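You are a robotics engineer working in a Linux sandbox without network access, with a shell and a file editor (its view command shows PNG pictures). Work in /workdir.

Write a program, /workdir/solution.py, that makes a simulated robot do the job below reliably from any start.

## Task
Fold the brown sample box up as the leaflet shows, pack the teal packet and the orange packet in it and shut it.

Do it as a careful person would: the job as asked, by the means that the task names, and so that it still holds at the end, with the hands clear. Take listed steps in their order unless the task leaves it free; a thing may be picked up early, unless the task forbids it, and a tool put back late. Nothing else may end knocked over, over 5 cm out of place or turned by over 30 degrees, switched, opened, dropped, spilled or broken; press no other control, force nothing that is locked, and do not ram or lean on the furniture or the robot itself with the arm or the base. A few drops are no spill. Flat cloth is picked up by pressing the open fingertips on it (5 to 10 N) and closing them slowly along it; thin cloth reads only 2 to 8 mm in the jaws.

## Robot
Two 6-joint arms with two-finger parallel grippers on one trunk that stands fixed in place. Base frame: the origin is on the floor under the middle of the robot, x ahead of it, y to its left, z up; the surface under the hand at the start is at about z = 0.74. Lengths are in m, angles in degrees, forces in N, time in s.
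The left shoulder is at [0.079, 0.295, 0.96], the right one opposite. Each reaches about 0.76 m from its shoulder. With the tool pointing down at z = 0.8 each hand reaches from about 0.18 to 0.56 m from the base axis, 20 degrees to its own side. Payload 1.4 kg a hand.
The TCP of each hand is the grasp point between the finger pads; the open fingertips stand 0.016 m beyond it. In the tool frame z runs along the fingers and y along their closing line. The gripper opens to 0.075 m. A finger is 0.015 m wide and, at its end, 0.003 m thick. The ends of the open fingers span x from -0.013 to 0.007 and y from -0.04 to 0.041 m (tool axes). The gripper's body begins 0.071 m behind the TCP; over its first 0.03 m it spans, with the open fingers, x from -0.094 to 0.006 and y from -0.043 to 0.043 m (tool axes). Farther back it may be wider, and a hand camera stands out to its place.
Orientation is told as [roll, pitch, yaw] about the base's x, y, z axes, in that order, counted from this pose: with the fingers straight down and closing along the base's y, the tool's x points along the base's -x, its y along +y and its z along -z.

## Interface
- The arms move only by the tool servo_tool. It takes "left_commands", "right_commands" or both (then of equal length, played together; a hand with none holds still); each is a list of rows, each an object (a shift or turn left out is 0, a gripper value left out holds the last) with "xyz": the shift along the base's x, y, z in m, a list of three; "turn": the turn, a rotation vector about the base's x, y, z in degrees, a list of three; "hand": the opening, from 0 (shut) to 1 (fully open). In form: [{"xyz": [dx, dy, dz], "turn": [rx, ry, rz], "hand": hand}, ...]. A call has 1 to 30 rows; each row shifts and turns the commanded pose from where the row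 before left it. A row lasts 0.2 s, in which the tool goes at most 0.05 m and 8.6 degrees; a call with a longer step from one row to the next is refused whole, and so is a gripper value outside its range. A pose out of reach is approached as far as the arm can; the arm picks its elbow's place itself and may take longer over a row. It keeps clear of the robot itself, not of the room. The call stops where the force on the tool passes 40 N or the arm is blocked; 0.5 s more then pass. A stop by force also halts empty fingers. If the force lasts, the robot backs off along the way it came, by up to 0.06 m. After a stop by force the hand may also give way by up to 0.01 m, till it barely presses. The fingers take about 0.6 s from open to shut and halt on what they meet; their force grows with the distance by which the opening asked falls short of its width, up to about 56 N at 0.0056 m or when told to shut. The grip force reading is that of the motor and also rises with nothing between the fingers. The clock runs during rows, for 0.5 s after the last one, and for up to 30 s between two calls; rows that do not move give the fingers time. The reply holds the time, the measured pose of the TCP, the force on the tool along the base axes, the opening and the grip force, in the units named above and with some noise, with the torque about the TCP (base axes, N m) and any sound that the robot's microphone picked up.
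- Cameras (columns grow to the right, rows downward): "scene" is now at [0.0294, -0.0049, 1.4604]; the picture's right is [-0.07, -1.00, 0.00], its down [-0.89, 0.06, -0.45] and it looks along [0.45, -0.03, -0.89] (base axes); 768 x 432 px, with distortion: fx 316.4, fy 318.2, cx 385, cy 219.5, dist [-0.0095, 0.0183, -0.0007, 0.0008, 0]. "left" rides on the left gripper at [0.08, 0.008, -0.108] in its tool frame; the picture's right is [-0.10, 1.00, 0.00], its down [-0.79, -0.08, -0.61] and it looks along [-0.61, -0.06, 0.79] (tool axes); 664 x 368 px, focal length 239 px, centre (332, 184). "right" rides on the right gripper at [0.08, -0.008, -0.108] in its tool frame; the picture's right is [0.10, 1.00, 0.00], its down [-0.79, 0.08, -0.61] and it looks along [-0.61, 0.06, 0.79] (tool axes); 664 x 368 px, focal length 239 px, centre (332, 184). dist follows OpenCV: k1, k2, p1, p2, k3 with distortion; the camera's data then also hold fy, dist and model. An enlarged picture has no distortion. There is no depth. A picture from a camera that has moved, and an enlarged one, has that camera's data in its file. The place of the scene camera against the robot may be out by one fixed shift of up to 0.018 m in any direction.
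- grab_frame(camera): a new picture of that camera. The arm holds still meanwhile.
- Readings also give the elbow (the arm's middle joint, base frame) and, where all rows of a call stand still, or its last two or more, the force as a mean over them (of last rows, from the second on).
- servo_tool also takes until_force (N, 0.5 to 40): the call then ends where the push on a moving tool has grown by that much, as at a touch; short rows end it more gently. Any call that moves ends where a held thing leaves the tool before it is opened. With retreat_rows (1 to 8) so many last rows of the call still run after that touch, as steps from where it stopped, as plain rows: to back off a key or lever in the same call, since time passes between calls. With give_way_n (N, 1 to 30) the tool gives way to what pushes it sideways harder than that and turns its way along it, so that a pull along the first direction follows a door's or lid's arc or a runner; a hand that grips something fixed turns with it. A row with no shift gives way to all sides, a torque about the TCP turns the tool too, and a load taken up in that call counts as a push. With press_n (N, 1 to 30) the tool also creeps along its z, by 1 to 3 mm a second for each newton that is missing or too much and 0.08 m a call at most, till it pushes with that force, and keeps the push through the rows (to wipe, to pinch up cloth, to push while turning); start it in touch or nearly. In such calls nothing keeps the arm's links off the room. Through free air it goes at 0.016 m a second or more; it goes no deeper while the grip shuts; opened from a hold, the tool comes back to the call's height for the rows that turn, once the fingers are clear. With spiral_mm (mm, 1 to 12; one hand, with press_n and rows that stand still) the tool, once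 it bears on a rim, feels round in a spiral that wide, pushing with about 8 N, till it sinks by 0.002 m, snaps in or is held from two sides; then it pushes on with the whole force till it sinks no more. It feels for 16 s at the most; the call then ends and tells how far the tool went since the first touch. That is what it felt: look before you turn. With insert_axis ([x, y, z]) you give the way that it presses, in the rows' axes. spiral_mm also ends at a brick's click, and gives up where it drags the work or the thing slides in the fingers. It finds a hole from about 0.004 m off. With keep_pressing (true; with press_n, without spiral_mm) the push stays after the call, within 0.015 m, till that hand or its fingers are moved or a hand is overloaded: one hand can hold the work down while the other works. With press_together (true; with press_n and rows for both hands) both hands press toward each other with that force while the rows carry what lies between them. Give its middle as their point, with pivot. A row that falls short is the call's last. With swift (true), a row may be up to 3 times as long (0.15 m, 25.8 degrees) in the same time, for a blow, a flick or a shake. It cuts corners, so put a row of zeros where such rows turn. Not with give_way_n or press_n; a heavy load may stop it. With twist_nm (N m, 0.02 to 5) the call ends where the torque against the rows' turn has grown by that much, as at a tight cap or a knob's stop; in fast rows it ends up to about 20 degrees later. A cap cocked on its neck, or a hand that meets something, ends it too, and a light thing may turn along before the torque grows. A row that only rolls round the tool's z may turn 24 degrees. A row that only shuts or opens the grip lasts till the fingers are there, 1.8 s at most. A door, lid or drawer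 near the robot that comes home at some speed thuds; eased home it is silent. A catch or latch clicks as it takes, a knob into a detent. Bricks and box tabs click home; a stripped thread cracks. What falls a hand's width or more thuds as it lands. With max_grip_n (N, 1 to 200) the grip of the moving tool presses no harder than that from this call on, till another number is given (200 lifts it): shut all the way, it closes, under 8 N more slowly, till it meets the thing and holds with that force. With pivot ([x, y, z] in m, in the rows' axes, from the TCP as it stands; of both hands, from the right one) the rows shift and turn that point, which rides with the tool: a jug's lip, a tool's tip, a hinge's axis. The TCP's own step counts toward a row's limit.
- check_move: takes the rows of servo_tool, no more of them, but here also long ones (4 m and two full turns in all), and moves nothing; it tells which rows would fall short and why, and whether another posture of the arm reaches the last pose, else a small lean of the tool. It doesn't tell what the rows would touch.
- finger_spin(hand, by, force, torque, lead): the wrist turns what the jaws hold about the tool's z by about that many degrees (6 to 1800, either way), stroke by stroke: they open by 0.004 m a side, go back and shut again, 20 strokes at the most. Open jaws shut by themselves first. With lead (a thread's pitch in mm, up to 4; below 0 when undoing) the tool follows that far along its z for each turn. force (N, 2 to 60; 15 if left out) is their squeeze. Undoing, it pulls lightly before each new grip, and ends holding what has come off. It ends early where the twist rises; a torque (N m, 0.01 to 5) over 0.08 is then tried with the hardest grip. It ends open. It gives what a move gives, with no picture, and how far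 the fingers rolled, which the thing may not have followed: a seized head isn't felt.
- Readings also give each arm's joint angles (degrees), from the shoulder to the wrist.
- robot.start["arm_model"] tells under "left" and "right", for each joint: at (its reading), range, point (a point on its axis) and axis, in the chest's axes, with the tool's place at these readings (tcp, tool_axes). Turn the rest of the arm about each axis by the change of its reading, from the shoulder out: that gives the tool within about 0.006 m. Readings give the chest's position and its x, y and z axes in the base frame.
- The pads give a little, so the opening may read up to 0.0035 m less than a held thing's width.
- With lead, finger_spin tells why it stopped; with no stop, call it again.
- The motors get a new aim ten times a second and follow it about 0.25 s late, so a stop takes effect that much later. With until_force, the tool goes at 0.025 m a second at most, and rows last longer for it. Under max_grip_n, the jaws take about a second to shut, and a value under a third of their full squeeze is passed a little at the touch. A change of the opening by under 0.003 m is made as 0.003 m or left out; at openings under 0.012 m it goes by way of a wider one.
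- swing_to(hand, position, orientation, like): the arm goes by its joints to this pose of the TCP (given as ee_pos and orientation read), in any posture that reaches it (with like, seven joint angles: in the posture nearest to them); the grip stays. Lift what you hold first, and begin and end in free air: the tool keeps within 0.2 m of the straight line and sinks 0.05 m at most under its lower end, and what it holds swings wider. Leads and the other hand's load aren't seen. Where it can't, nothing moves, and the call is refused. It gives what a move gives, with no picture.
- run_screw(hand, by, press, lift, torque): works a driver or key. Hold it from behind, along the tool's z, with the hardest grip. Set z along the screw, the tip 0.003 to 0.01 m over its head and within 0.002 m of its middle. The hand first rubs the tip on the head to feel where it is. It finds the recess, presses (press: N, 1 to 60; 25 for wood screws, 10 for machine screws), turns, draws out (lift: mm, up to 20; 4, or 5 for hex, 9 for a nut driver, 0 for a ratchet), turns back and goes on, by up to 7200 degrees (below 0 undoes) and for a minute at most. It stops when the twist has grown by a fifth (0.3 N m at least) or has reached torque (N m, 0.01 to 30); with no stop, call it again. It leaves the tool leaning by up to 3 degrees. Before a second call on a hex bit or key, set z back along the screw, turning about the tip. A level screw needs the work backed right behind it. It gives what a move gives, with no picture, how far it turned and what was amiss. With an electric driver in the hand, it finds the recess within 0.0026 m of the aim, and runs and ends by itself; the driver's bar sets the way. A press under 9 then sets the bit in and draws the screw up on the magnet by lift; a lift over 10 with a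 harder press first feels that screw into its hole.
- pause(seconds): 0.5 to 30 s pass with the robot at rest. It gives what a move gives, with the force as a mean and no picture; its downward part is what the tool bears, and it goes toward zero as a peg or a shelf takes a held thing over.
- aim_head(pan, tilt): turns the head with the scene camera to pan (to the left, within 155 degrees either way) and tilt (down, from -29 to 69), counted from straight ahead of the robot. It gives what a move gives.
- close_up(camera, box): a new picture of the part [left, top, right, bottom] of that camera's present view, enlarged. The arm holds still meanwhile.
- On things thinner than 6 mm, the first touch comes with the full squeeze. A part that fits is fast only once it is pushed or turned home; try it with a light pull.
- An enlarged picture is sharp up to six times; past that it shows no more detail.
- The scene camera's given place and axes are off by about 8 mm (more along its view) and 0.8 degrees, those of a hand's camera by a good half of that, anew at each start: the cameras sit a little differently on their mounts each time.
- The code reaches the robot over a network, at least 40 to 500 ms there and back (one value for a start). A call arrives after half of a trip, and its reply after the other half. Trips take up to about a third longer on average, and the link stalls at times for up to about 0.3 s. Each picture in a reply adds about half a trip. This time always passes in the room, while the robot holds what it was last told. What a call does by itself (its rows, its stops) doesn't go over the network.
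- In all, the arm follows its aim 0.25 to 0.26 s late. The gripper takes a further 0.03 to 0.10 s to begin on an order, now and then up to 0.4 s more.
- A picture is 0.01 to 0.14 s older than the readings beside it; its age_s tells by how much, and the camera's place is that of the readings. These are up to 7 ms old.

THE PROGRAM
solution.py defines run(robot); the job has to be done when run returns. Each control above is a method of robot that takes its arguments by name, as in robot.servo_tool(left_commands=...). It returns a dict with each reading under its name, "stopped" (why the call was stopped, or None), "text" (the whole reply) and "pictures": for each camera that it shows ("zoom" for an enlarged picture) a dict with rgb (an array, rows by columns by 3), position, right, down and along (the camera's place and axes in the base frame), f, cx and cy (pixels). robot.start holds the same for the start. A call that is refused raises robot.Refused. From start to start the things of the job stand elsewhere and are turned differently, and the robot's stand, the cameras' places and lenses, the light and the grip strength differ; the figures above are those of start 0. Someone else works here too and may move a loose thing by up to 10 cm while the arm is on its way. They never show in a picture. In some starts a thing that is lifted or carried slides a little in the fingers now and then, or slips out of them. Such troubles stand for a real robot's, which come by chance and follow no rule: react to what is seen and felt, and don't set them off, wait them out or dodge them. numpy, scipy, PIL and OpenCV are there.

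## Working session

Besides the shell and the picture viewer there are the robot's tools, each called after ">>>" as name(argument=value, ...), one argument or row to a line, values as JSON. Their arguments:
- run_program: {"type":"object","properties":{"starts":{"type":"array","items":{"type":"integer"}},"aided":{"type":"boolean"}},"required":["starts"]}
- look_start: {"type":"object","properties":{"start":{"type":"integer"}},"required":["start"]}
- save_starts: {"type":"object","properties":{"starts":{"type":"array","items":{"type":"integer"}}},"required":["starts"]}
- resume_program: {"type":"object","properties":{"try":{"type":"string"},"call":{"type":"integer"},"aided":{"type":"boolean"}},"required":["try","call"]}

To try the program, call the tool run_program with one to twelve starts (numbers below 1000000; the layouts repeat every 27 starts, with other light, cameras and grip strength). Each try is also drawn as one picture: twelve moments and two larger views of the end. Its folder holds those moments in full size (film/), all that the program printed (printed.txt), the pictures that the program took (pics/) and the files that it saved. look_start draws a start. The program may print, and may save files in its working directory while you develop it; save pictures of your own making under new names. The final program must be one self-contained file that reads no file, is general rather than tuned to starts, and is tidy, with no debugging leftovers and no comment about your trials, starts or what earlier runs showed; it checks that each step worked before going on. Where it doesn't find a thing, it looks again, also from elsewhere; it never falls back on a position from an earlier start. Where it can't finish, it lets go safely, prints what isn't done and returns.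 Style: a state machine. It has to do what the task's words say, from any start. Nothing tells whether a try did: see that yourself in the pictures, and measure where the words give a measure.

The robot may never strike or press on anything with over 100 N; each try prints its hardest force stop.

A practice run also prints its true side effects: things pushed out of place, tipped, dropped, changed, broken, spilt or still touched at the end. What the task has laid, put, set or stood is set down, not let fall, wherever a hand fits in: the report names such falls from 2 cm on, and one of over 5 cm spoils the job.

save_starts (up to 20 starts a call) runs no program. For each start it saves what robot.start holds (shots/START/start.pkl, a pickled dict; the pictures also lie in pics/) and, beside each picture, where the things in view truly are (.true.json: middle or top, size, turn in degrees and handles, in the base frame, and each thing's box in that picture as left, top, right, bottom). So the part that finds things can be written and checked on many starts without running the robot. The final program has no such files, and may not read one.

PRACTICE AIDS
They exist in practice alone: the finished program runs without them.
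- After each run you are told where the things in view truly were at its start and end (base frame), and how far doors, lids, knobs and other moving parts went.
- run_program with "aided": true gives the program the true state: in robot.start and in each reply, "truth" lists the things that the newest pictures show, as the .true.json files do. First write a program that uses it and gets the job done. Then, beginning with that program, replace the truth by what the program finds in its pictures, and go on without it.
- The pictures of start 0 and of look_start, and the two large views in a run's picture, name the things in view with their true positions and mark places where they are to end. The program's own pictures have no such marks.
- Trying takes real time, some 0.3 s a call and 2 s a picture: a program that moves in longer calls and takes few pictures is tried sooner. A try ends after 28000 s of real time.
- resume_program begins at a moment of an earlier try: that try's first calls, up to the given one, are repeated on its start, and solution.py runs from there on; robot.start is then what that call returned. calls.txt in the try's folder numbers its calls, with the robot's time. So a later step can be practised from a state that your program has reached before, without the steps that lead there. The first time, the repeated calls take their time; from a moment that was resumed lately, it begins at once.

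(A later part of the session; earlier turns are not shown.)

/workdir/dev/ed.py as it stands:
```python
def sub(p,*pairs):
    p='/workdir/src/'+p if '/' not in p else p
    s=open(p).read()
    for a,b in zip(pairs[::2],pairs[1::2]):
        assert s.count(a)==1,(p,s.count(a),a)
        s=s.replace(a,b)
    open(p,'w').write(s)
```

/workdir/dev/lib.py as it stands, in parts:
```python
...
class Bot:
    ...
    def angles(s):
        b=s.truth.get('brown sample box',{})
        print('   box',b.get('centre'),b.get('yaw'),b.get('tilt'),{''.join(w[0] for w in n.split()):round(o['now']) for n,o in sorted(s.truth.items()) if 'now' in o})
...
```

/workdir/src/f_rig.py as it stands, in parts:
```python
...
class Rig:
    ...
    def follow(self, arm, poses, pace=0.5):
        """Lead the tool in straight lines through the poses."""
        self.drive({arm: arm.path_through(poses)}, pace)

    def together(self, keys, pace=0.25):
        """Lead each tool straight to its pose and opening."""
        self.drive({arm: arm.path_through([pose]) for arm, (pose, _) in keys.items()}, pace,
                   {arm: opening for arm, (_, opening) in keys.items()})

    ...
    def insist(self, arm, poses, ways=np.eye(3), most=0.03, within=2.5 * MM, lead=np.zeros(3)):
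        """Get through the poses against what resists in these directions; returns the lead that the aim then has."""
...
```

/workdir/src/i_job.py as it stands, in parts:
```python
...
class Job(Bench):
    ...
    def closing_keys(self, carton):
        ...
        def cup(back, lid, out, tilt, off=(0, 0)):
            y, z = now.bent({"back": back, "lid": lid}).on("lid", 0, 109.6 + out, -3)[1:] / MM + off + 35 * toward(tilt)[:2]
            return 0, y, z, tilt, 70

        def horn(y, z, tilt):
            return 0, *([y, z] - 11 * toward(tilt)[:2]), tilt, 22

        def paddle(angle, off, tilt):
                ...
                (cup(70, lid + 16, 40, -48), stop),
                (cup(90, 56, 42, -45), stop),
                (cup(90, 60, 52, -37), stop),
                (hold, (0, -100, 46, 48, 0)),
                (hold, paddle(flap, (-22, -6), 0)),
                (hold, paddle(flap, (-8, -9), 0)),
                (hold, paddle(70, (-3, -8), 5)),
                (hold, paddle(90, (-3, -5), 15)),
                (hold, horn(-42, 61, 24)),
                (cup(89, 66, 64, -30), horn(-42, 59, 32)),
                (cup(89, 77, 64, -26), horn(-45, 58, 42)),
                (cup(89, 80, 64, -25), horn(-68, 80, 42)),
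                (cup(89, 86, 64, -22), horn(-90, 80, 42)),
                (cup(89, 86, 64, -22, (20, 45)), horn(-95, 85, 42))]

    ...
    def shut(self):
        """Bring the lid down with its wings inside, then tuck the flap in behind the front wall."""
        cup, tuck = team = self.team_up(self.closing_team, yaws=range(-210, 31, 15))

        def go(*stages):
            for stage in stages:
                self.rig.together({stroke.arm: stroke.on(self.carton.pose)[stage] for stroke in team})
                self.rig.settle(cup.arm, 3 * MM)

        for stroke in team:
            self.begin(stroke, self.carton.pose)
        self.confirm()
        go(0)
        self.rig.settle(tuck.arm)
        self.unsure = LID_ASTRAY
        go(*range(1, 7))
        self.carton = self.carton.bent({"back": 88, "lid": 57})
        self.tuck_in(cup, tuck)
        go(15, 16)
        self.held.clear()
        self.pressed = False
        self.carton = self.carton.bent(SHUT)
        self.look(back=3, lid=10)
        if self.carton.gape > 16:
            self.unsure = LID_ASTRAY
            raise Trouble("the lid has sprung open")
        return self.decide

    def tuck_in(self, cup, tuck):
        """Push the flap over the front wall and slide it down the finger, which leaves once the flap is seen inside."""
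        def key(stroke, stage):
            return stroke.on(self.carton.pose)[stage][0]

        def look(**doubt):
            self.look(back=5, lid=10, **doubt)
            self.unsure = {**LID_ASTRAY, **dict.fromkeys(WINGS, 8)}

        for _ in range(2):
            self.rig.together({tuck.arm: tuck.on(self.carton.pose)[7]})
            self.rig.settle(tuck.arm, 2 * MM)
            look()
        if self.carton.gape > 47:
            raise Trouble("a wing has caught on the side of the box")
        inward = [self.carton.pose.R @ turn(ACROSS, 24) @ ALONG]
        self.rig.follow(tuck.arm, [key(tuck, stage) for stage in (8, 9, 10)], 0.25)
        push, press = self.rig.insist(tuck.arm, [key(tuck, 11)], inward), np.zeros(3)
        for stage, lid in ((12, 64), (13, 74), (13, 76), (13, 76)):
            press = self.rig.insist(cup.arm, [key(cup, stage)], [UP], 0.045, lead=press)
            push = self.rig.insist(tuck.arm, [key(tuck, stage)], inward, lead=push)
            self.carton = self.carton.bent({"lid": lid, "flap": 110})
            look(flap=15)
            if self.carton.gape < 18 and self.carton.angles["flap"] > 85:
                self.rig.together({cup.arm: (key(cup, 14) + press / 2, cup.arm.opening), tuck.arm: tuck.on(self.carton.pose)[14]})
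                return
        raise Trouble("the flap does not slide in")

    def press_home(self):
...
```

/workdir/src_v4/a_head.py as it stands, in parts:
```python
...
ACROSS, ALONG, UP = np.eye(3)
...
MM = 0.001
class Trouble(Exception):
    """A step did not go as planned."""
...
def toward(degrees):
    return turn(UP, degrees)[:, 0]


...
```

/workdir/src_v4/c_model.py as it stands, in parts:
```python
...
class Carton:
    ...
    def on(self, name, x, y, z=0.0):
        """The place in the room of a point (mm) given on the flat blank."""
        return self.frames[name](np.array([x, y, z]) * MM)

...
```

```bash
cd /workdir && grep -v -E "hist|insist" runs/085_start34/log.txt | cut -c1-170 | awk '!/ S /||/\[(9[0-9]|8[0-9]|7[0-9]), (5|6|7|8|9)[0-9],/' | head -75
```

```text
 [941] look m=0.55/566 moved 0,0 err 6.8 -9.7 -1.0 l=41/38 l[,3,-1,,1] r[4,0,0]
 [951] S [ 0 -2  0] -1 tilt 0 [89, 52, 53, 99, 103] r[ 1 54 50][1 1 1] l[  2 -68  35][ 2 -1 -1]
 [952] S [ 0 -2  0] -1 tilt 0 [90, 56, 53, 99, 103] r[ 0 48 55][ 0  2 -1] l[  2 -68  35][ 2 -1 -1]
 [953] S [  2 -17   0] -2 tilt 0 [85, 55, 53, 99, 103] r[ 2 41 61][ 2  0 -1] l[ -3 -97  47][-3  3  1]
 [955] S [  3 -17   0] -2 tilt 0 [85, 55, 53, 99, 103] r[ 3 41 61][ 3  0 -1] l[   0 -104   81][0 1 2]
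 [958] look m=0.56/364 moved 18,2 err 6.6 -9.2 -1.3 b=86/85 l=55/55 l[0,0,1] r[-2,-4,-1]
 [959] S [  3 -17   0] -2 tilt 0 [85, 55, 53, 99, 103] r[ 6 63 59][3 0 0] l[   0 -105   83][0 0 4]
 [964] look m=0.57/398 moved 0,0 err 6.4 -10.1 -1.2 b=86/85 l=54/55 l[,3,-1,-1] r[4,1,2]
 [965] S [  3 -18   0] -2 tilt 0 [84, 56, 66, 99, 103] r[-2 59 62][3 0 0] l[  0 -73  58][ 0 -3 -1]
 [966] S [  3 -18   0] -2 tilt 0 [84, 56, 78, 99, 103] r[-2 59 62][3 0 0] l[  3 -62  50][  3 -10  -7]
 [967] S [  3 -18   0] -2 tilt 0 [83, 56, 81, 99, 103] r[-2 60 62][3 1 0] l[  4 -59  50][  4 -18 -11]
 [968] S [  3 -18   0] -2 tilt 0 [83, 54, 88, 99, 103] r[-2 61 64][3 2 2] l[  4 -55  51][  4 -23 -14]
 [969] S [  3 -18   0] -2 tilt 0 [84, 52, 92, 99, 103] r[-2 62 64][3 3 2] l[  4 -52  52][  4 -24 -15]
 [970] S [  1 -22   0] 0 tilt 0 [90, 51, 110, 99, 103] r[-4 48 65][-4 12  5] l[  5 -56  51][  5 -28 -16]
 [971] S [  1 -22   0] 0 tilt 0 [91, 51, 110, 99, 103] r[-4 47 63][-4 11  8] l[  5 -56  51][  5 -28 -16]
 [972] S [  1 -22   0] 0 tilt 0 [91, 52, 111, 99, 103] r[-4 47 62][-4 11 10] l[  5 -56  51][  5 -28 -16]
 [973] S [  0 -23   0] 0 tilt 0 [91, 53, 108, 99, 103] r[-4 46 62][-4 10 10] l[  4 -56  53][  4 -29 -11]
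 [976] look m=0.57/349 moved 5,1 err 6.9 -10.4 -1.3 b=92/91 l=53/53 fl=108/108 l[-1,,3,,1] r[-2,-5,,0]
 [977] S [ -9 -24   0] 5 tilt 0 [91, 66, 122, 99, 103] r[-7 47 53][-7 15 10] l[  7 -57  54][  3 -30 -11]
 [978] S [-11 -19   0] 6 tilt 0 [91, 71, 125, 99, 103] r[-10  46  52][-10  14   9] l[  9 -52  56][  8 -23  -5]
 [979] S [-11 -19   0] 6 tilt 0 [91, 71, 124, 99, 103] r[-10  46  52][-10  14   9] l[  9 -52  55][  9 -18  -4]
 [980] S [-11 -19   0] 6 tilt 0 [91, 71, 124, 99, 103] r[-10  46  52][-10  14   9] l[  9 -53  55][  9 -15  -2]
 [981] S [-11 -19   0] 6 tilt 0 [91, 71, 123, 99, 103] r[-10  46  52][-10  14   9] l[  9 -53  55][  9 -11  -1]
 [984] look m=0.60/375 moved 12,6 err 7.2 -10.1 -1.4 b=92/91 l=72/71 fl=125/123 l[3,0,1] r[3,1,1]
 [985] S [-12 -23   0] 6 tilt 0 [90, 75, 99, 99, 103] r[-5 33 49][-5  1  5] l[ -2 -74  73][-2  2  0]
 [986] S [-12 -24   0] 5 tilt 0 [90, 79, 98, 99, 103] r[-6 31 48][-6  0  4] l[ -3 -95  74][-3  3  1]
 [989] S [ -7 -27   0] 5 tilt 0 [75, 58, 72, 99, 103] r[ 1 53 87][ 1  2 -2] l[  -3 -101   77][-3  2 -1]
 [992] look m=0.54/504 moved 8,1 err 7.4 -10.3 -1.5 l=57/58 fl=90/72 l[-2,-1,,0] r[-2,,0,,1]
TROUBLE [992] shut: the lid has sprung open []
     l err [ 3.9 -1.2 -0.5] [-0.3 -0.6 -0. ] w 0.022 F [2.5, -2.7, -2.5]
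     r err [-0.4 -1.7 -1.6] [-0.2  0.2 -0. ] w 0.0699 F [0.9, 1.3, -3.6]
shut: the lid has sprung open
=== 992 t=1866 real=2549 recover (375,-55) yaw -158.3 b=75 l=58 fl=72 w+=99 w-=103
 [1002] look m=0.57/671 moved 0,0 err 7.3 -10.0 -1.7 b=51/51 l=47/46 fl=71/72 l[4,2,3] r[,2,-4,,2]
=== 1002 t=1894 real=2590 shut (375,-55) yaw -158.2 b=51 l=46 fl=72 w+=99 w-=103
 [1008] look m=0.59/548 moved 0,0 err 7.2 -10.0 -1.6 l[2,1,2] r[,0,-4,,1]
   ?? settle left left 2.2mm 0.4deg [-0.2 -0.  -0.1 -0.3  0.1 -0.2] elbow 149.0
 [1020] S [0 0 0] 0 tilt 0 [79, 53, 72, 99, 103] r[-1 75 51][-1 -1  1] l[  2 -67  34][ 2  0 -2]
 [1021] S [0 0 0] 0 tilt 0 [90, 59, 72, 99, 103] r[-2 53 50][-2  0  1] l[  2 -67  34][ 2  0 -2]
 [1022] S [0 0 0] 0 tilt 0 [90, 62, 72, 99, 103] r[-2 47 56][-2  1  0] l[  2 -67  34][ 2  0 -2]
 [1023] S [  1 -11   0] -1 tilt 0 [86, 62, 72, 99, 103] r[ 0 41 62][0 0 0] l[  1 -99  47][1 1 1]
 [1025] S [  1 -11   0] -1 tilt 0 [86, 63, 72, 99, 103] r[ 0 40 62][ 0 -1  0] l[   2 -102   71][ 2 -3  2]
 [1029] look m=0.60/308 moved 12,1 err 7.2 -9.5 -1.7 b=86/86 l=62/63 l[,0,-3,,1] r[-1,,1,,0]
 [1030] S [  1 -12   0] -1 tilt 0 [86, 63, 72, 99, 103] r[-1 47 61][ 0 -1  1] l[   1 -101   74][ 1 -2  5]
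 [1035] look m=0.58/340 moved 0,0 err 7.7 -9.6 -1.5 b=86/85 l=62/63 l[1,0,2] r[,2,-4,,1]
 [1036] S [  2 -12   0] -1 tilt 0 [84, 65, 80, 99, 103] r[-1 52 62][ 1 -1  0] l[  1 -72  57][ 1 -2 -2]
 [1037] S [  1 -13   0] -1 tilt 0 [83, 65, 94, 99, 103] r[-1 52 62][ 1 -1  0] l[  1 -60  50][ 1 -8 -7]
 [1038] S [  1 -13   0] -1 tilt 0 [83, 65, 99, 99, 103] r[-2 52 62][ 0 -1  0] l[  3 -57  49][  3 -15 -12]
 [1039] S [  1 -12   0] -1 tilt 0 [83, 65, 102, 99, 103] r[-2 52 63][ 0 -1  1] l[  3 -55  48][  3 -21 -17]
 [1040] S [  1 -12   0] -1 tilt 0 [83, 65, 104, 99, 103] r[-2 52 63][ 0 -1  1] l[  4 -54  48][  4 -25 -19]
 [1041] S [ -2 -14   0] 2 tilt 0 [90, 57, 113, 99, 103] r[-5 44 66][-5  8  6] l[  3 -55  48][  3 -26 -19]
 [1042] S [ -4 -15   0] 3 tilt 0 [90, 62, 116, 99, 103] r[-8 41 62][-8  5  9] l[  3 -56  48][  3 -27 -19]
 [1043] S [ -5 -13   0] 3 tilt 0 [90, 64, 115, 99, 103] r[-8 42 61][-8  6  8] l[  3 -53  45][  3 -25 -19]
 [1044] S [ -4 -12   0] 3 tilt 0 [90, 64, 115, 99, 103] r[-8 42 61][-8  6  8] l[  3 -52  44][  3 -28 -21]
 [1047] look m=0.60/296 moved 6,4 err 7.5 -9.5 -1.3 b=91/90 l=64/64 fl=92/115 l[1,2,1] r[0,1,0]
 [1048] S [ -7 -11   0] 4 tilt 0 [90, 72, 119, 99, 103] r[-4 35 53][-4  3  9] l[  5 -54  42][  1 -28 -21]
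 [1049] S [-8 -4  0] 4 tilt 0 [90, 76, 118, 99, 103] r[-5 37 51][-5  5  7] l[  5 -48  38][  3 -22 -25]
 [1052] look m=0.58/298 moved 9,2 err 7.0 -9.5 -1.4 b=91/90 l=76/76 fl=118/118 l[0,0,1] r[,1,-4,,1]
 [1053] S [-9 -4  0] 5 tilt 0 [90, 80, 97, 99, 103] r[-4 34 49][-4  2  4] l[ -1 -75  71][-1  1 -2]
 [1054] S [-9 -5  0] 5 tilt 0 [90, 83, 96, 99, 103] r[-4 32 47][-4  1  3] l[  0 -96  70][ 0  2 -3]
 [1056] S [-5 -7  0] 4 tilt 0 [81, 60, 72, 99, 103] r[ 9 51 81][ 9  0 -8] l[ -1 -99  77][-1  4 -1]
 [1060] look m=0.55/451 moved 7,1 err 7.7 -10.1 -1.2 b=81/77 l=55/58 fl=90/72 l[,1,-1,,0] r[-3,,4,,1]
TROUBLE [1060] shut: the lid has sprung open []
     l err [ 2.9 -2.9 -1.1] [-0.1 -0.2  0.2] w 0.022 F [2.0, -3.4, -3.8]
     r err [0.8 1.  1. ] [ 0.4 -0.4  0.1] w 0.0699 F [5.5, 1.9, -2.3]
shut: the lid has sprung open
=== 1060 t=1984 real=2761 recover (378,-42) yaw -152.6 b=77 l=58 fl=72 w+=99 w-=103
 [1071] look m=0.58/650 moved 0,0 err 7.3 -9.9 -1.6 b=52/51 l=49/48 fl=71/72 l[3,2,3] r[,2,-3,,2]
=== 1071 t=2018 real=2811 shut (378,-42) yaw -152.6 b=51 l=48 fl=72 w+=99 w-=103
 [1071] carry to [ 0.38  -0.049] -180
 [1071] pinch left side+ (29, 0, -45, 1)
 [1075] look m=0.59/455 moved 1,0 err 6.3 -9.6 -1.4 l[1,1,0] r[0,1,0]
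 [1087] look m=0.63/393 moved 2,1 err 6.9 -9.2 -1.6 l[,0,-1,,1] r[,1,-4,,1]
 [1093] look m=0.60/527 moved 1,0 err 7.1 -9.8 -1.5 l[,1,-1,,3] r[,1,-4,,0]
 [1103] S [ 1 -4  0] 0 tilt 0 [73, 55, 72, 99, 103] r[ 1 78 47][ 1  3 -3] l[  2 -69  35][ 2 -2 -1]
```

```bash
cd /workdir && cat > /tmp/e.py <<'EOF'
import sys; sys.path.insert(0,'dev')
from ed import sub
sub('i_job.py','''            return 0, *([y, z] - 11 * toward(tilt)[:2]), tilt, 22
''','''            return 0, *([y, z] - 9.5 * toward(tilt)[:2]), tilt, 19
''','''                (hold, horn(-42, 61, 24)),
                (cup(89, 66, 64, -30), horn(-42, 59, 32)),
                (cup(89, 77, 64, -26), horn(-45, 58, 42)),
                (cup(89, 80, 64, -25), horn(-68, 80, 42)),
                (cup(89, 86, 64, -22), horn(-90, 80, 42)),
                (cup(89, 86, 64, -22, (20, 45)), horn(-95, 85, 42))]''','''                (hold, horn(-44, 60, 24)),
                (cup(89, 68, 62, -30), horn(-46, 57, 32)),
                (cup(89, 79, 62, -26), horn(-48, 56, 42)),
                (cup(89, 82, 62, -25), horn(-70, 79, 42)),
                (cup(89, 91, 62, -22), horn(-90, 80, 42)),
                (cup(89, 86, 60, -22, (15, 45)), horn(-95, 85, 42))]''',
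'''        go(15, 16)
''','''        go(16)
''',
'''        for stage, lid in ((12, 64), (13, 74), (13, 76), (13, 76)):''','''        for stage, lid in ((12, 64), (13, 75), (13, 77), (13, 77)):''',
'''            if self.carton.gape < 18 and self.carton.angles["flap"] > 85:
                self.rig.together({cup.arm: (key(cup, 14) + press / 2, cup.arm.opening), tuck.arm: tuck.on(self.carton.pose)[14]})
                return
        raise Trouble("the flap does not slide in")
''','''            if self.carton.gape < 16:
                break
        if self.carton.gape > 19 or self.carton.angles["flap"] < 80:
            raise Trouble("the flap does not slide in")
        self.rig.together({stroke.arm: (key(stroke, 14) + lead, stroke.arm.opening) for stroke, lead in ((cup, press / 2), (tuck, 0 * push))})
        self.rig.follow(tuck.arm, [key(tuck, 15)])
        self.rig.insist(cup.arm, [key(cup, 15)], [UP], 0.045, 1.5 * MM, press / 2)
''')
EOF
python3 /tmp/e.py && python3 dev/build.py maxt=2 x=dev/x.py ck=083_start49/869,083_start34/935; for s in 15 30; do echo == $s; grep -n -B12 -A22 "TROUBLE.*bend_flap" runs/083_start$s/log.txt | grep -v hist | cut -c1-230 | head -42; done
```

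```text
/workdir/runs/083_start49/ck_0869_shut.pkl 1831.7
/workdir/runs/083_start34/ck_0935_shut.pkl 1787.0
== 15
173-=== 737 t=1647 real=2439 lay_flat (409,-174) yaw -73.2 tilt 34 b=34 w+=100 w-=103
174- [737] pinch right side+ (23, 0, -30, 1)
175- [741] look m=0.53/550 moved 0,0 err -6.8 3.4 1.0 be-=90/94 l[1,3,2] r[3,0,1]
176- [751] look m=0.55/536 moved 1,1 err -6.9 3.7 0.9 be-=90/94 l[-1,-3,-2] r[-2,,1,-2]
177-=== 751 t=1674 real=2471 bend_flap (398,-177) yaw -72.5 b=34 w+=100 w-=103
178- [751] carry to [ 0.38  -0.155] -45
179- [751] pinch right side+ (23, 0, 0, 1)
180- [755] look m=0.54/514 moved 0,0 err -6.7 3.5 0.9 be-=90/94 l[2,2,1] r[,2,-1,,1]
181- [764] look m=0.54/495 moved 15,5 err -7.1 3.7 0.4 be-=90/94 l[-1,,0,,0] r[-1,,1,-1]
182- [764] pinch left flap (22, -5, 45, -1)
183- [769] look m=0.53/439 moved 8,6 err -7.3 3.7 0.4 be-=90/94 l[,0,-1,,1] r[1,0,1]
184-   !! 772 servo_tool ['stopped in row 1 (left hand): the force on the tool passed its limit a']
185:TROUBLE [773] bend_flap: a move was cut short (stopped in row 1 (left hand): the force on the tool passed its limit at 40 N (the readings are from after the stop); the command ['bend_on_lid', 'prepare', 'grasp', 'take', 'take'
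186-     l err [0.4 0.  0.6] [-0.  -0.1  0. ] w 0.0341 F [14.0, -3.5, -1.7]
187-     r err [-5.7  3.7  2. ] [-0.1  1.  -0.2] w 0.075 F [3.5, -2.5, -0.7]
188-bend_flap: a move was cut short (stopped in row 1 (left hand): the force on the tool passed its limit at 40 N (the readings are from after the stop); the commanded pose is now the measured one)
189-=== 773 t=1714 real=2520 recover (399,-177) yaw -56.4 b=38 w+=100 w-=103
190-   !! 775 servo_tool ['stopped in row 6 (left hand): the force on the tool passed its limit a']
191-TROUBLE [776] recover: a move was cut short (stopped in row 6 (left hand): the force on the tool passed its limit at 40 N (the readings are from after the stop); the command ['free_hands', 'park', 'travel', 'new', 'drive', 'pl
192-     l err [ -2.2  -0.5 -14.9] [ 0.4  2.1 -0. ] w 0.04 F [15.0, -1.5, 1.1]
193-     r err [-6.2  4.1  2.3] [-0.   1.1 -0.3] w 0.075 F [1.9, -0.3, -2.3]
194-recover: a move was cut short (stopped in row 6 (left hand): the force on the tool passed its limit at 40 N (the readings are from after the stop); the commanded pose is now the measured one)
195-=== 776 t=1719 real=2525 recover (399,-177) yaw -56.4 b=38 w+=100 w-=103
196- [786] look m=0.53/651 moved 0,0 err -7.2 3.8 0.9 be-=90/94 l[-1,,4,-2] r[,2,-1,,0]
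197-=== 786 t=1742 real=2555 bend_flap (399,-177) yaw -56.4 b=38 w+=100 w-=103
198- [786] pinch left flap (22, -20, 45, -1)
199- [790] look m=0.55/542 moved 0,0 err -7.2 3.6 0.8 be-=90/94 l[-2,-1,,1] r[0,0,0]
200- [811] look m=0.53/717 moved 6,0 err -6.8 3.9 0.7 be-=90/94 fl=55/54 l[0,3,0] r[,2,-1,,0]
201-=== 811 t=1788 real=2620 bend_lid (403,-182) yaw -56.1 b=37 fl=54 w+=100 w-=103
202- [811] carry to [ 0.38  -0.155] -165
203- [811] pinch right side+ (23, 0, 0, 1)
204- [816] look m=0.53/695 moved 0,0 err -6.5 3.7 0.8 be-=90/94 l[0,0,0] r[,2,-1,,1]
205- [833] look m=0.49/454 moved 4,0 err -6.4 3.4 0.4 be-=90/94 l[,0,,2,-1] r[-3,-2,-1]
206- [833] pinch right wing+ (19, 0, 60, -1)
207- [839] look m=0.59/387 moved 0,0 err -6.2 3.5 0.4 be-=90/94 r[5,1,1]
== 30
166-=== 674 t=1325 real=2036 lay_flat (410,-162) yaw -75.3 tilt 35 b=35 w+=103 w-=103
167- [674] pinch right side+ (23, 0, -30, 1)
168- [678] look m=0.59/511 moved 0,0 err -10.5 0.1 -0.0 l[,1,-1,,2] r[0,1,1]
169- [692] look m=0.56/496 moved 4,0 err -9.9 -0.0 0.1 l[-1,,0,-1] r[,0,,1,-2]
170-=== 692 t=1350 real=2066 bend_flap (395,-165) yaw -75.6 b=35 w+=103 w-=103
171- [692] carry to [ 0.38 -0.16] -45
172- [692] pinch right side+ (23, 0, 0, 1)
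173- [696] look m=0.58/477 moved 0,0 err -9.8 -0.2 0.1 l[,2,-1,,2] r[,1,-1,,1]
174- [712] look m=0.57/460 moved 12,5 err -10.2 0.5 -0.3 l[0,2,0] r[,1,,2,-2]
175- [712] pinch left flap (22, -5, 45, -1)
176- [717] look m=0.57/431 moved 5,5 err -10.3 0.7 0.2 l[,1,-2,,1] r[0,3,0]
177-   !! 721 servo_tool ['stopped in row 1 (left hand): the force on the tool passed its limit a']
178:TROUBLE [722] bend_flap: a move was cut short (stopped in row 1 (left hand): the force on the tool passed its limit at 40 N (the readings are from after the stop); the command ['bend_on_lid', 'prepare', 'grasp', 'take', 'take'
179-     l err [ 7.7 -2.9 16.5] [-1.  -2.7 -0. ] w 0.034 F [8.4, -2.5, -1.2]
180-     r err [-3.6  2.9 -0.2] [ 0.6  0.3 -0.8] w 0.075 F [-0.3, 0.8, -0.5]
181-bend_flap: a move was cut short (stopped in row 1 (left hand): the force on the tool passed its limit at 40 N (the readings are from after the stop); the commanded pose is now the measured one)
182-=== 722 t=1394 real=2136 recover (400,-174) yaw -55.2 b=35 w+=103 w-=103
183-   !! 724 servo_tool ['stopped in row 3 (left hand): the force on the tool passed its limit a']
184-TROUBLE [725] recover: a move was cut short (stopped in row 3 (left hand): the force on the tool passed its limit at 40 N (the readings are from after the stop); the command ['free_hands', 'park', 'travel', 'new', 'drive', 'pl
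185-     l err [-2.8  1.3 -5.5] [0.3 0.6 0.1] w 0.034 F [16.5, -5.1, -4.1]
186-     r err [-4.2  2.3 -0.6] [ 0.4  0.3 -0.9] w 0.075 F [2.2, -2.0, 2.0]
187-recover: a move was cut short (stopped in row 3 (left hand): the force on the tool passed its limit at 40 N (the readings are from after the stop); the commanded pose is now the measured one)
188-=== 725 t=1399 real=2146 recover (400,-174) yaw -55.2 tilt 1 b=35 w+=103 w-=103
189- [735] look m=0.58/668 moved 0,0 err -10.2 0.4 -0.0 l[2,2,0] r[,1,-1,,1]
190-=== 735 t=1422 real=2197 bend_flap (400,-174) yaw -55.1 b=35 w+=103 w-=103
191- [735] carry to [ 0.38 -0.16] -45
192- [735] pinch right side+ (23, 0, 0, 1)
193- [739] look m=0.59/621 moved 0,0 err -9.9 0.3 0.1 l[,0,-1,,0] r[2,0,0]
194- [756] look m=0.58/608 moved 2,1 err -10.3 0.5 0.2 l[2,3,2] r[,0,-1,-1]
195- [756] pinch left flap (22, -5, 45, -1)
196- [761] look m=0.57/384 moved 0,0 err -10.5 0.4 0.1 l[2,1,2] r[0,3,1]
197- [779] look m=0.60/556 moved 5,2 err -10.0 0.6 0.1 fl=51/51 l[2,0,1] r[-1,,0,,0]
198-=== 779 t=1487 real=2282 bend_lid (390,-154) yaw -47.8 b=36 fl=51 w+=103 w-=103
199- [779] carry to [ 0.38 -0.08] -30
200- [779] pinch right side+ (23, 0, 0, 1)
```

>>> resume_program(
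  try="083_start49",
  call=869,
  aided=true,
)

```text
start 49: the program ran to its end; ended at 1985 s after 86 calls; force stops 0; side effects: none; picture: runs/086_start49/film.png
truly, at the start (base frame, m): brown sample box middle [0.385, -0.028, 0.741], turned -97.0 degrees; teal packet middle [0.303, 0.211, 0.749], turned 120.0 degrees; brown sample box inside top [0.387, -0.028, 0.743], turned -97.0 degrees; orange packet middle [0.445, 0.185, 0.749], turned 98.0 degrees; brown sample box right front ear middle [0.286, -0.111, 0.741], turned to -0.0 degrees (shut 90.0, open 0.0); brown sample box front wall middle [0.3, -0.017, 0.741], turned to -0.0 degrees (shut 90.0, open 0.0); brown sample box right side middle [0.372, -0.123, 0.741], turned to -0.0 degrees (shut 90.0, open 0.0); brown sample box wall top middle [0.273, -0.013, 0.741], turned to -0.0 degrees (shut 90.0, open 0.0); brown sample box inner wall middle [0.246, -0.01, 0.741], turned to 0.0 degrees (shut 90.0, open 0.0); brown sample box right back ear middle [0.457, -0.134, 0.741], turned to 0.0 degrees (shut 90.0, open 0.0); brown sample box back wall middle [0.47, -0.039, 0.741], turned to -0.0 degrees (shut 90.0, open 0.0); brown sample box left front ear middle [0.311, 0.078, 0.741], turned to -0.0 degrees (shut 90.0, open 0.0); brown sample box left side middle [0.397, 0.067, 0.741], turned to -0.0 degrees (shut 90.0, open 0.0); brown sample box left back ear middle [0.482, 0.056, 0.741], turned to 0.0 degrees (shut 90.0, open 0.0); brown sample box right lid wing middle [0.541, -0.134, 0.741], turned to 0.0 degrees (shut 90.0, open 0.0); brown sample box lid middle [0.55, -0.05, 0.741], turned to -0.0 degrees (shut 90.0, open 0.0)
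truly, at the end (base frame, m): brown sample box middle [0.431, -0.065, 0.741], turned -167.0 degrees; teal packet middle [0.405, -0.084, 0.752], turned 13.0 degrees; brown sample box inside top [0.431, -0.067, 0.743], turned -167.0 degrees; orange packet middle [0.461, -0.066, 0.752], turned 12.0 degrees; brown sample box right lid wing middle [0.382, -0.136, 0.831], turned to 99.3 degrees (shut 90.0, open 0.0); brown sample box lid flap middle [0.445, -0.127, 0.906], turned to -28.5 degrees (shut 90.0, open 0.0); brown sample box lid middle [0.448, -0.139, 0.833], turned to 55.0 degrees (shut 90.0, open 0.0); brown sample box wall top middle [0.417, -0.008, 0.79], turned to 81.5 degrees (shut 90.0, open 0.0); brown sample box front wall middle [0.416, -0.005, 0.766], turned to 89.5 degrees (shut 90.0, open 0.0); brown sample box inner wall middle [0.418, -0.012, 0.767], turned to 97.5 degrees (shut 90.0, open 0.0); brown sample box right front ear middle [0.376, -0.018, 0.765], turned to 89.6 degrees (shut 90.0, open 0.0); brown sample box right back ear middle [0.401, -0.133, 0.765], turned to 88.4 degrees (shut 90.0, open 0.0); brown sample box back wall middle [0.448, -0.14, 0.76], turned to 51.4 degrees (shut 90.0, open 0.0); brown sample box left lid wing middle [0.506, -0.107, 0.831], turned to 102.5 degrees (shut 90.0, open 0.0); brown sample box left side middle [0.5, -0.048, 0.766], turned to 90.4 degrees (shut 90.0, open 0.0); brown sample box left back ear middle [0.487, -0.112, 0.765], turned to 89.3 degrees (shut 90.0, open 0.0)
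truly, parts that move: brown sample box right front ear turns from 90 (shut) to 0 (open) degrees: -0 at the start, -0 to 90 on the way, 89.6 at the end; brown sample box front wall turns from 90 (shut) to 0 (open) degrees: -0 at the start, -0 to 90.5 on the way, 89.5 at the end; brown sample box right side turns from 90 (shut) to 0 (open) degrees: -0 at the start, -0 to 90.1 on the way, 90.1 at the end; brown sample box wall top turns from 90 (shut) to 0 (open) degrees: -0 at the start, -0 to 81.5 on the way, 81.5 at the end; brown sample box inner wall turns from 90 (shut) to 0 (open) degrees: 0 at the start, 0 to 98.7 on the way, 97.5 at the end; brown sample box right back ear turns from 90 (shut) to 0 (open) degrees: 0 at the start, 0 to 92.4 on the way, 88.4 at the end; brown sample box back wall turns from 90 (shut) to 0 (open) degrees: -0 at the start, -0 to 90.6 on the way, 51.4 at the end; brown sample box left front ear turns from 90 (shut) to 0 (open) degrees: -0 at the start, -0 to -0 on the way, -0 at the end
TROUBLE [935] shut: the lid has sprung open []
TROUBLE [945] bend_flap: there is no way to pinch the flap ['bend_on_lid', 'prepare', 'feasible']
TROUBLE [955] bend_flap: there is no way to pinch the flap ['bend_on_lid', 'prepare', 'feasible']
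TRUE [89.5, 81.5, 97.5, 51.4, 55.0, -28.5] [[33.0, 12.0, 11.0], [-26.0, 8.0, 11.0]]
END 955 real=274 shut recover bend_flap recover bend_flap | ('(434,-65) yaw -166.4 b=52 l=55 fl=-30 w+=98 w-=105', 'gape', np.float64(72.8))
```

>>> resume_program(
  try="083_start34",
  call=935,
  aided=true,
)

```text
start 34: the program ran to its end; ended at 1918 s after 78 calls; force stops 0; side effects: none; picture: runs/087_start34/film.png
truly, at the start (base frame, m): brown sample box middle [0.444, -0.117, 0.741], turned -79.0 degrees; teal packet middle [0.347, 0.073, 0.749], turned -172.0 degrees; brown sample box inside top [0.446, -0.117, 0.743], turned -79.0 degrees; orange packet middle [0.627, 0.088, 0.749], turned -152.0 degrees; brown sample box inner wall middle [0.307, -0.145, 0.741], turned to 0.0 degrees (shut 90.0, open 0.0); brown sample box wall top middle [0.334, -0.14, 0.741], turned to -0.0 degrees (shut 90.0, open 0.0); brown sample box front wall middle [0.36, -0.134, 0.741], turned to -0.0 degrees (shut 90.0, open 0.0); brown sample box right front ear middle [0.378, -0.228, 0.741], turned to -0.0 degrees (shut 90.0, open 0.0); brown sample box left front ear middle [0.34, -0.041, 0.741], turned to -0.0 degrees (shut 90.0, open 0.0); brown sample box right side middle [0.463, -0.211, 0.741], turned to -0.0 degrees (shut 90.0, open 0.0); brown sample box left side middle [0.426, -0.024, 0.741], turned to -0.0 degrees (shut 90.0, open 0.0); brown sample box back wall middle [0.529, -0.101, 0.741], turned to -0.0 degrees (shut 90.0, open 0.0); brown sample box right back ear middle [0.547, -0.194, 0.741], turned to 0.0 degrees (shut 90.0, open 0.0); brown sample box left back ear middle [0.509, -0.007, 0.741], turned to 0.0 degrees (shut 90.0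, open 0.0); blue shorts middle [0.544, 0.48, 0.773], its own corners (two of the hem, then the upper outer ends) [[0.498, 0.491, 0.741], [0.507, 0.362, 0.741], [0.612, 0.362, 0.746], [0.637, 0.511, 0.742]], the middle of its top edge [0.564, 0.405, 0.741], 18% lying open; brown sample box lid middle [0.608, -0.085, 0.741], turned to -0.0 degrees (shut 90.0, open 0.0)
truly, at the end (base frame, m): brown sample box middle [0.379, -0.06, 0.741], turned -160.0 degrees; blue shorts middle [0.544, 0.48, 0.773], its own corners (two of the hem, then the upper outer ends) [[0.498, 0.491, 0.741], [0.507, 0.362, 0.741], [0.612, 0.362, 0.746], [0.637, 0.511, 0.742]], the middle of its top edge [0.564, 0.405, 0.741], 18% lying open; spool of white cord middle [0.5, 0.21, 0.763], turned 180.0 degrees
truly, parts that move: brown sample box inner wall turns from 90 (shut) to 0 (open) degrees: 0 at the start, 0 to 96.8 on the way, 96.7 at the end; brown sample box wall top turns from 90 (shut) to 0 (open) degrees: -0 at the start, -0 to 82.4 on the way, 82.4 at the end; brown sample box front wall turns from 90 (shut) to 0 (open) degrees: -0 at the start, -0 to 90.5 on the way, 89.4 at the end; brown sample box right front ear turns from 90 (shut) to 0 (open) degrees: -0 at the start, -0 to 90 on the way, 89.6 at the end; brown sample box left front ear turns from 90 (shut) to 0 (open) degrees: -0 at the start, -0 to -0 on the way, -0 at the end; brown sample box right side turns from 90 (shut) to 0 (open) degrees: -0 at the start, -0 to 91.1 on the way, 91.1 at the end; brown sample box left side turns from 90 (shut) to 0 (open) degrees: -0 at the start, -0 to 89.3 on the way, 89.3 at the end; brown sample box back wall turns from 90 (shut) to 0 (open) degrees: -0 at the start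, -0 to 90.5 on the way, 87.4 at the end
TRUE [89.4, 82.4, 96.7, 87.4, 92.1, 87.4] [[34.0, -8.0, 10.0], [-24.0, -7.0, 10.0]]
END 1013 real=220 shut press_home finish | ('(386,-70) yaw -161.7 b=90 l=89 fl=90 w+=102 w-=104', 'gape', np.float64(0.9))
```

```bash
cd /workdir; grep -v -E "hist|insist" runs/086_start49/log.txt | cut -c1-170 | awk '!/ S /||/\[(9[0-9]|8[0-9]|7[0-9]), (5|6|7|8|9)[0-9],/' | head -60; echo; grep -v -E "hist|insist" runs/087_start34/log.txt | cut -c1-170 | awk '!/ S /||/\[(9[0-9]|8[0-9]|7[0-9]), (5|6|7|8|9)[0-9],/' | sed -n 8,50p
```

```text
 [875] look m=0.55/564 moved 1,0 err 3.5 0.9 0.4 l[,2,,2,-2] r[,1,-1,,0]
 [887] S [ 0 -4  0] 0 tilt 0 [90, 54, 52, 99, 103] r[-2 47 57][-2  1  1] l[  1 -70  33][ 1 -3 -3]
 [888] S [  3 -20   0] -1 tilt 0 [85, 53, 52, 99, 103] r[ 3 41 64][3 0 2] l[ -2 -99  48][-2  1  2]
 [894] S [ -3 -29   0] -1 tilt 0 [82, 53, 52, 99, 103] r[ 2 41 60][ 2  0 -2] l[   0 -105   81][ 0 -1  0]
 [897] look m=0.56/414 moved 29,1 err 3.2 1.0 0.5 b=84/82 l=52/53 l[-1,,0,,3] r[-2,-1,,2]
 [898] S [ -3 -29   0] -1 tilt 0 [82, 53, 52, 99, 103] r[ 6 69 61][ 2 -1 -2] l[   2 -106   83][ 2 -2  2]
 [902] look m=0.57/423 moved 0,0 err 3.1 0.7 0.3 b=83/82 l=51/52 l[,0,,1,-1] r[,2,-1,,1]
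 [903] S [ -3 -30   0] -1 tilt 0 [82, 52, 52, 99, 103] r[ 2 72 61][ 1  1 -1] l[ -1 -68  60][-1  0  0]
 [904] S [ -3 -30   0] -1 tilt 0 [82, 52, 55, 99, 103] r[ 2 72 61][ 1  1 -1] l[ -1 -54  56][-1 -1  0]
 [909] S [-13 -42   0] -1 tilt 0 [90, 53, 41, 99, 103] r[-6 46 56][-6  9 22] l[ -6 -79  45][ -6 -25  -7]
 [910] S [-13 -42   0] -1 tilt 0 [90, 53, 40, 99, 103] r[-7 46 55][-7  9 21] l[ -3 -80  44][ -3 -37 -13]
 [911] S [-13 -42   0] -1 tilt 0 [86, 57, 40, 99, 103] r[-6 49 55][-6 12 21] l[ -3 -79  45][ -3 -47 -17]
 [912] S [-13 -41   0] -1 tilt 0 [84, 59, 40, 99, 103] r[-6 51 55][-6 14 21] l[ -3 -78  45][ -3 -51 -19]
 [915] look m=0.55/423 moved 15,0 err 3.1 0.5 0.6 b=86/84 l=58/59 fl=40/40 l[1,4,1] r[-1,-2,,3]
 [916] S [-13 -41   0] -1 tilt 0 [82, 63, 32, 99, 103] r[ 6 63 58][ 6 29 33] l[  4 -70  47][ -3 -52 -19]
 [917] S [-13 -34   0] 0 tilt 0 [90, 90, -69, 99, 103] r[ 2 41 33][ 2  7 19] l[  7 -67  44][  0 -49 -22]
 [918] S [-14 -31   0] 1 tilt 0 [90, 91, -68, 99, 103] r[ 0 44 35][ 0 10  9] l[  7 -64  44][  0 -46 -22]
 [919] S [-15 -27   0] 0 tilt 0 [88, 92, -80, 99, 103] r[-1 48 37][-1 14 -1] l[  9 -50  49][  2 -32 -17]
 [920] S [-15 -24   0] 0 tilt 0 [87, 94, -72, 99, 103] r[-2 50 36][-2 16 -2] l[  8 -47  45][  8 -19 -17]
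 [921] S [-16 -25   0] 0 tilt 0 [87, 93, -67, 99, 102] r[-2 49 37][-2 15 -1] l[  7 -48  46][  7 -13 -13]
 [922] S [-16 -25   0] 0 tilt 0 [87, 93, -66, 99, 102] r[-2 49 37][-2 15 -1] l[  5 -50  46][  5  -9 -10]
 [923] S [-16 -27   0] 0 tilt 0 [87, 93, -64, 99, 102] r[-2 47 37][-2 13 -1] l[  4 -52  47][ 4 -7 -7]
 [926] look m=0.60/368 moved 15,1 err 3.5 1.0 0.6 b=88/87 l=92/93 fl=103/-64 l[-2,-2,-1] r[,2,,0,-2]
 [927] S [-17 -32   0] -1 tilt 0 [86, 83, -36, 99, 102] r[-4 33 43][-4  0  2] l[  0 -79  71][ 0 -2 -2]
 [928] S [-17 -32   0] -1 tilt 0 [86, 83, -29, 99, 102] r[-4 33 43][-4  0  2] l[ -1 -98  73][-1 -1 -1]
 [929] S [-17 -32   0] -1 tilt 0 [87, 89, -29, 99, 102] r[-3 30 36][-3 -3  3] l[  0 -98  73][ 0 -1 -1]
 [930] S [-17 -32   0] -1 tilt 0 [87, 89, -29, 99, 102] r[-3 31 38][-3 -2  2] l[  0 -98  73][ 0 -1 -1]
 [931] S [-17 -32   0] -1 tilt 0 [76, 59, -28, 99, 102] r[ 2 52 85][ 2  2 -3] l[  -1 -102   78][-1  0 -1]
 [935] look m=0.48/516 moved 5,1 err 3.7 0.2 0.4 l=57/59 fl=90/-28 l[1,3,1] r[-3,,2,,3]
TROUBLE [935] shut: the lid has sprung open []
     l err [ 1.2  0.2 -1. ] [ 0.5 -0.2  0. ] w 0.0189 F [4.4, -2.3, -2.7]
     r err [-0.4 -0.3 -0. ] [-0.3  0.  -0. ] w 0.07 F [0.5, -0.3, -2.8]
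shut: the lid has sprung open
=== 935 t=1921 real=178 recover (431,-65) yaw -166.7 b=76 l=59 fl=-28 w+=99 w-=102
 [945] look m=0.57/502 moved 0,0 err 3.3 0.4 0.1 b=52/51 l=55/55 fl=-30/-28 l[0,3,0] r[,1,-1,,3]
=== 945 t=1949 real=218 bend_flap (431,-65) yaw -166.5 b=51 l=55 fl=-28 w+=99 w-=102
TROUBLE [945] bend_flap: there is no way to pinch the flap ['bend_on_lid', 'prepare', 'feasible']
     l err [ 2.  -0.8 -1.7] [-0.2 -0.8  0. ] w 0.0748 F [-2.7, 0.7, 1.6]
     r err [ 2.2  0.5 -3.6] [-1.1 -1.   0.6] w 0.075 F [-0.2, 0.0, 1.6]
bend_flap: there is no way to pinch the flap
=== 945 t=1949 real=228 recover (431,-65) yaw -166.5 b=51 l=55 fl=-28 w+=99 w-=102
 [955] look m=0.57/607 moved 0,0 err 3.2 0.4 0.1 l[0,2,0] r[-1,-1,,2]
=== 955 t=1984 real=264 bend_flap (431,-65) yaw -166.5 b=51 l=55 fl=-28 w+=99 w-=102
TROUBLE [955] bend_flap: there is no way to pinch the flap ['bend_on_lid', 'prepare', 'feasible']
     l err [-1.2  2.8 -3.7] [ 0.3 -0.4  0.2] w 0.0748 F [0.2, 0.6, 2.6]
     r err [ 2.1  1.8 -1.9] [-0.9 -0.2  0.5] w 0.075 F [2.2, -2.5, 1.6]
bend_flap: there is no way to pinch the flap
=== 955 t=1984 real=274 recover (431,-65) yaw -166.5 b=51 l=55 fl=-28 w+=99 w-=102
TRUE [89.5, 81.5, 97.5, 51.4, 55.0, -28.5] [[33.0, 12.0, 11.0], [-26.0, 8.0, 11.0]]
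END 955 real=274 shut recover bend_flap recover bend_flap | ('(434,-65) yaw -166.4 b=52 l=55 fl=-30 w+=98 w-=105', 'gape', np.float64(72.8))

 [966] look m=0.58/379 moved 1,0 err 6.3 -9.9 -1.3 b=84/84 l=55/55 l[,1,-2,,1] r[5,1,2]
 [967] S [  0 -19   0] -2 tilt 0 [83, 56, 62, 99, 103] r[-5 61 62][-1  0  0] l[  1 -71  59][ 1 -3 -1]
 [968] S [  0 -19   0] -2 tilt 0 [83, 56, 71, 99, 103] r[-5 61 61][-1  0 -1] l[  2 -61  52][ 2 -8 -4]
 [969] S [  0 -19   0] -2 tilt 0 [83, 56, 72, 99, 103] r[-5 62 61][-1  1 -1] l[  3 -60  52][  3 -16  -8]
 [970] S [  0 -19   0] -2 tilt 0 [82, 56, 76, 99, 103] r[-6 62 62][-2  1  0] l[  4 -58  51][  4 -22 -13]
 [971] S [  0 -19   0] -2 tilt 0 [81, 56, 80, 99, 103] r[-6 63 62][-2  2  0] l[  4 -56  50][  4 -27 -17]
 [972] S [ -3 -24   0] -1 tilt 0 [90, 50, 102, 99, 103] r[-7 49 64][-7 12  6] l[  4 -58  49][  4 -29 -18]
 [973] S [ -3 -25   0] -1 tilt 0 [90, 54, 106, 99, 103] r[-7 45 61][-7  8 11] l[  3 -60  49][  3 -31 -18]
 [974] S [ -4 -27   0] -1 tilt 0 [90, 56, 108, 99, 103] r[-9 43 59][-9  6 14] l[  3 -61  48][  3 -32 -19]
 [975] S [ -4 -27   0] -1 tilt 0 [90, 59, 105, 99, 103] r[-9 41 57][-9  4 12] l[  4 -61  42][  4 -30 -20]
 [976] S [ -4 -27   0] -1 tilt 0 [90, 59, 106, 99, 103] r[-9 41 57][-9  4 12] l[  4 -61  41][  4 -34 -23]
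 [979] look m=0.57/348 moved 9,2 err 6.9 -10.0 -1.0 b=91/90 l=59/59 fl=106/106 l[,2,,4,-1] r[-1,-4,,0]
 [980] S [ -8 -30   0] 1 tilt 0 [90, 73, 114, 99, 103] r[-2 44 47][-2 10 11] l[  7 -62  37][  5 -37 -25]
 [981] S [-10 -21   0] 3 tilt 0 [90, 80, 115, 99, 103] r[-6 41 44][-6  7  8] l[  7 -53  35][  6 -25 -27]
 [984] look m=0.61/332 moved 8,4 err 7.2 -9.9 -1.3 b=92/90 l=80/80 fl=103/114 l[,1,-2,,2] r[3,1,1]
 [985] S [-11 -22   0] 3 tilt 0 [88, 85, 92, 99, 103] r[-7 33 43][-7  0  3] l[  0 -75  71][ 0  2 -2]
 [986] S [-11 -22   0] 3 tilt 0 [88, 86, 92, 99, 103] r[-7 33 43][-7  0  3] l[  0 -96  73][ 0  1 -1]
 [987] S [-11 -22   0] 3 tilt 0 [90, 91, 89, 99, 103] r[-7 30 36][-7 -3  4] l[  0 -96  73][ 0  1 -1]
 [988] S [-10 -21   0] 3 tilt 0 [89, 91, 89, 99, 103] r[-4 30 37][-4 -3  3] l[  0 -96  73][ 0  1 -1]
 [989] S [-10 -21   0] 3 tilt 0 [87, 90, 89, 99, 103] r[-1 49 86][-1 -1 -2] l[  -1 -100   76][-1  2 -3]
 [992] look m=0.61/386 moved 0,0 err 7.7 -9.7 -0.8 l=89/90 l[0,1,1] r[-3,-1,,0]
=== 992 t=1867 real=167 press_home (379,-60) yaw -160.6 b=87 l=90 fl=89 w+=99 w-=103
 [997] look m=0.59/243 moved 0,0 err 7.7 -10.0 -1.0 l[,1,-3,-1]
 [1005] look m=0.59/242 moved 0,0 err 7.6 -10.1 -0.9 l=89/92 l[,0,-1,-1]
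=== 1005 t=1889 real=193 finish (379,-60) yaw -160.6 b=87 l=92 fl=87 w+=99 w-=103
 [1008] held 3 (379,-60) yaw -160.6 b=87 l=92 fl=87 w+=99 w-=103
 [1011] look m=0.65/503 moved 0,0 err 7.6 -10.1 -1.1 l=89/92 l[3,1,2] r[,2,-2,,1]
=== 1013 t=1918 real=220 end (379,-60) yaw -160.0 b=87 l=92 fl=87 w+=99 w-=103
TRUE [89.4, 82.4, 96.7, 87.4, 92.1, 87.4] [[34.0, -8.0, 10.0], [-24.0, -7.0, 10.0]]
END 1013 real=220 shut press_home finish | ('(386,-70) yaw -161.7 b=90 l=89 fl=90 w+=102 w-=104', 'gape', np.float64(0.9))
```

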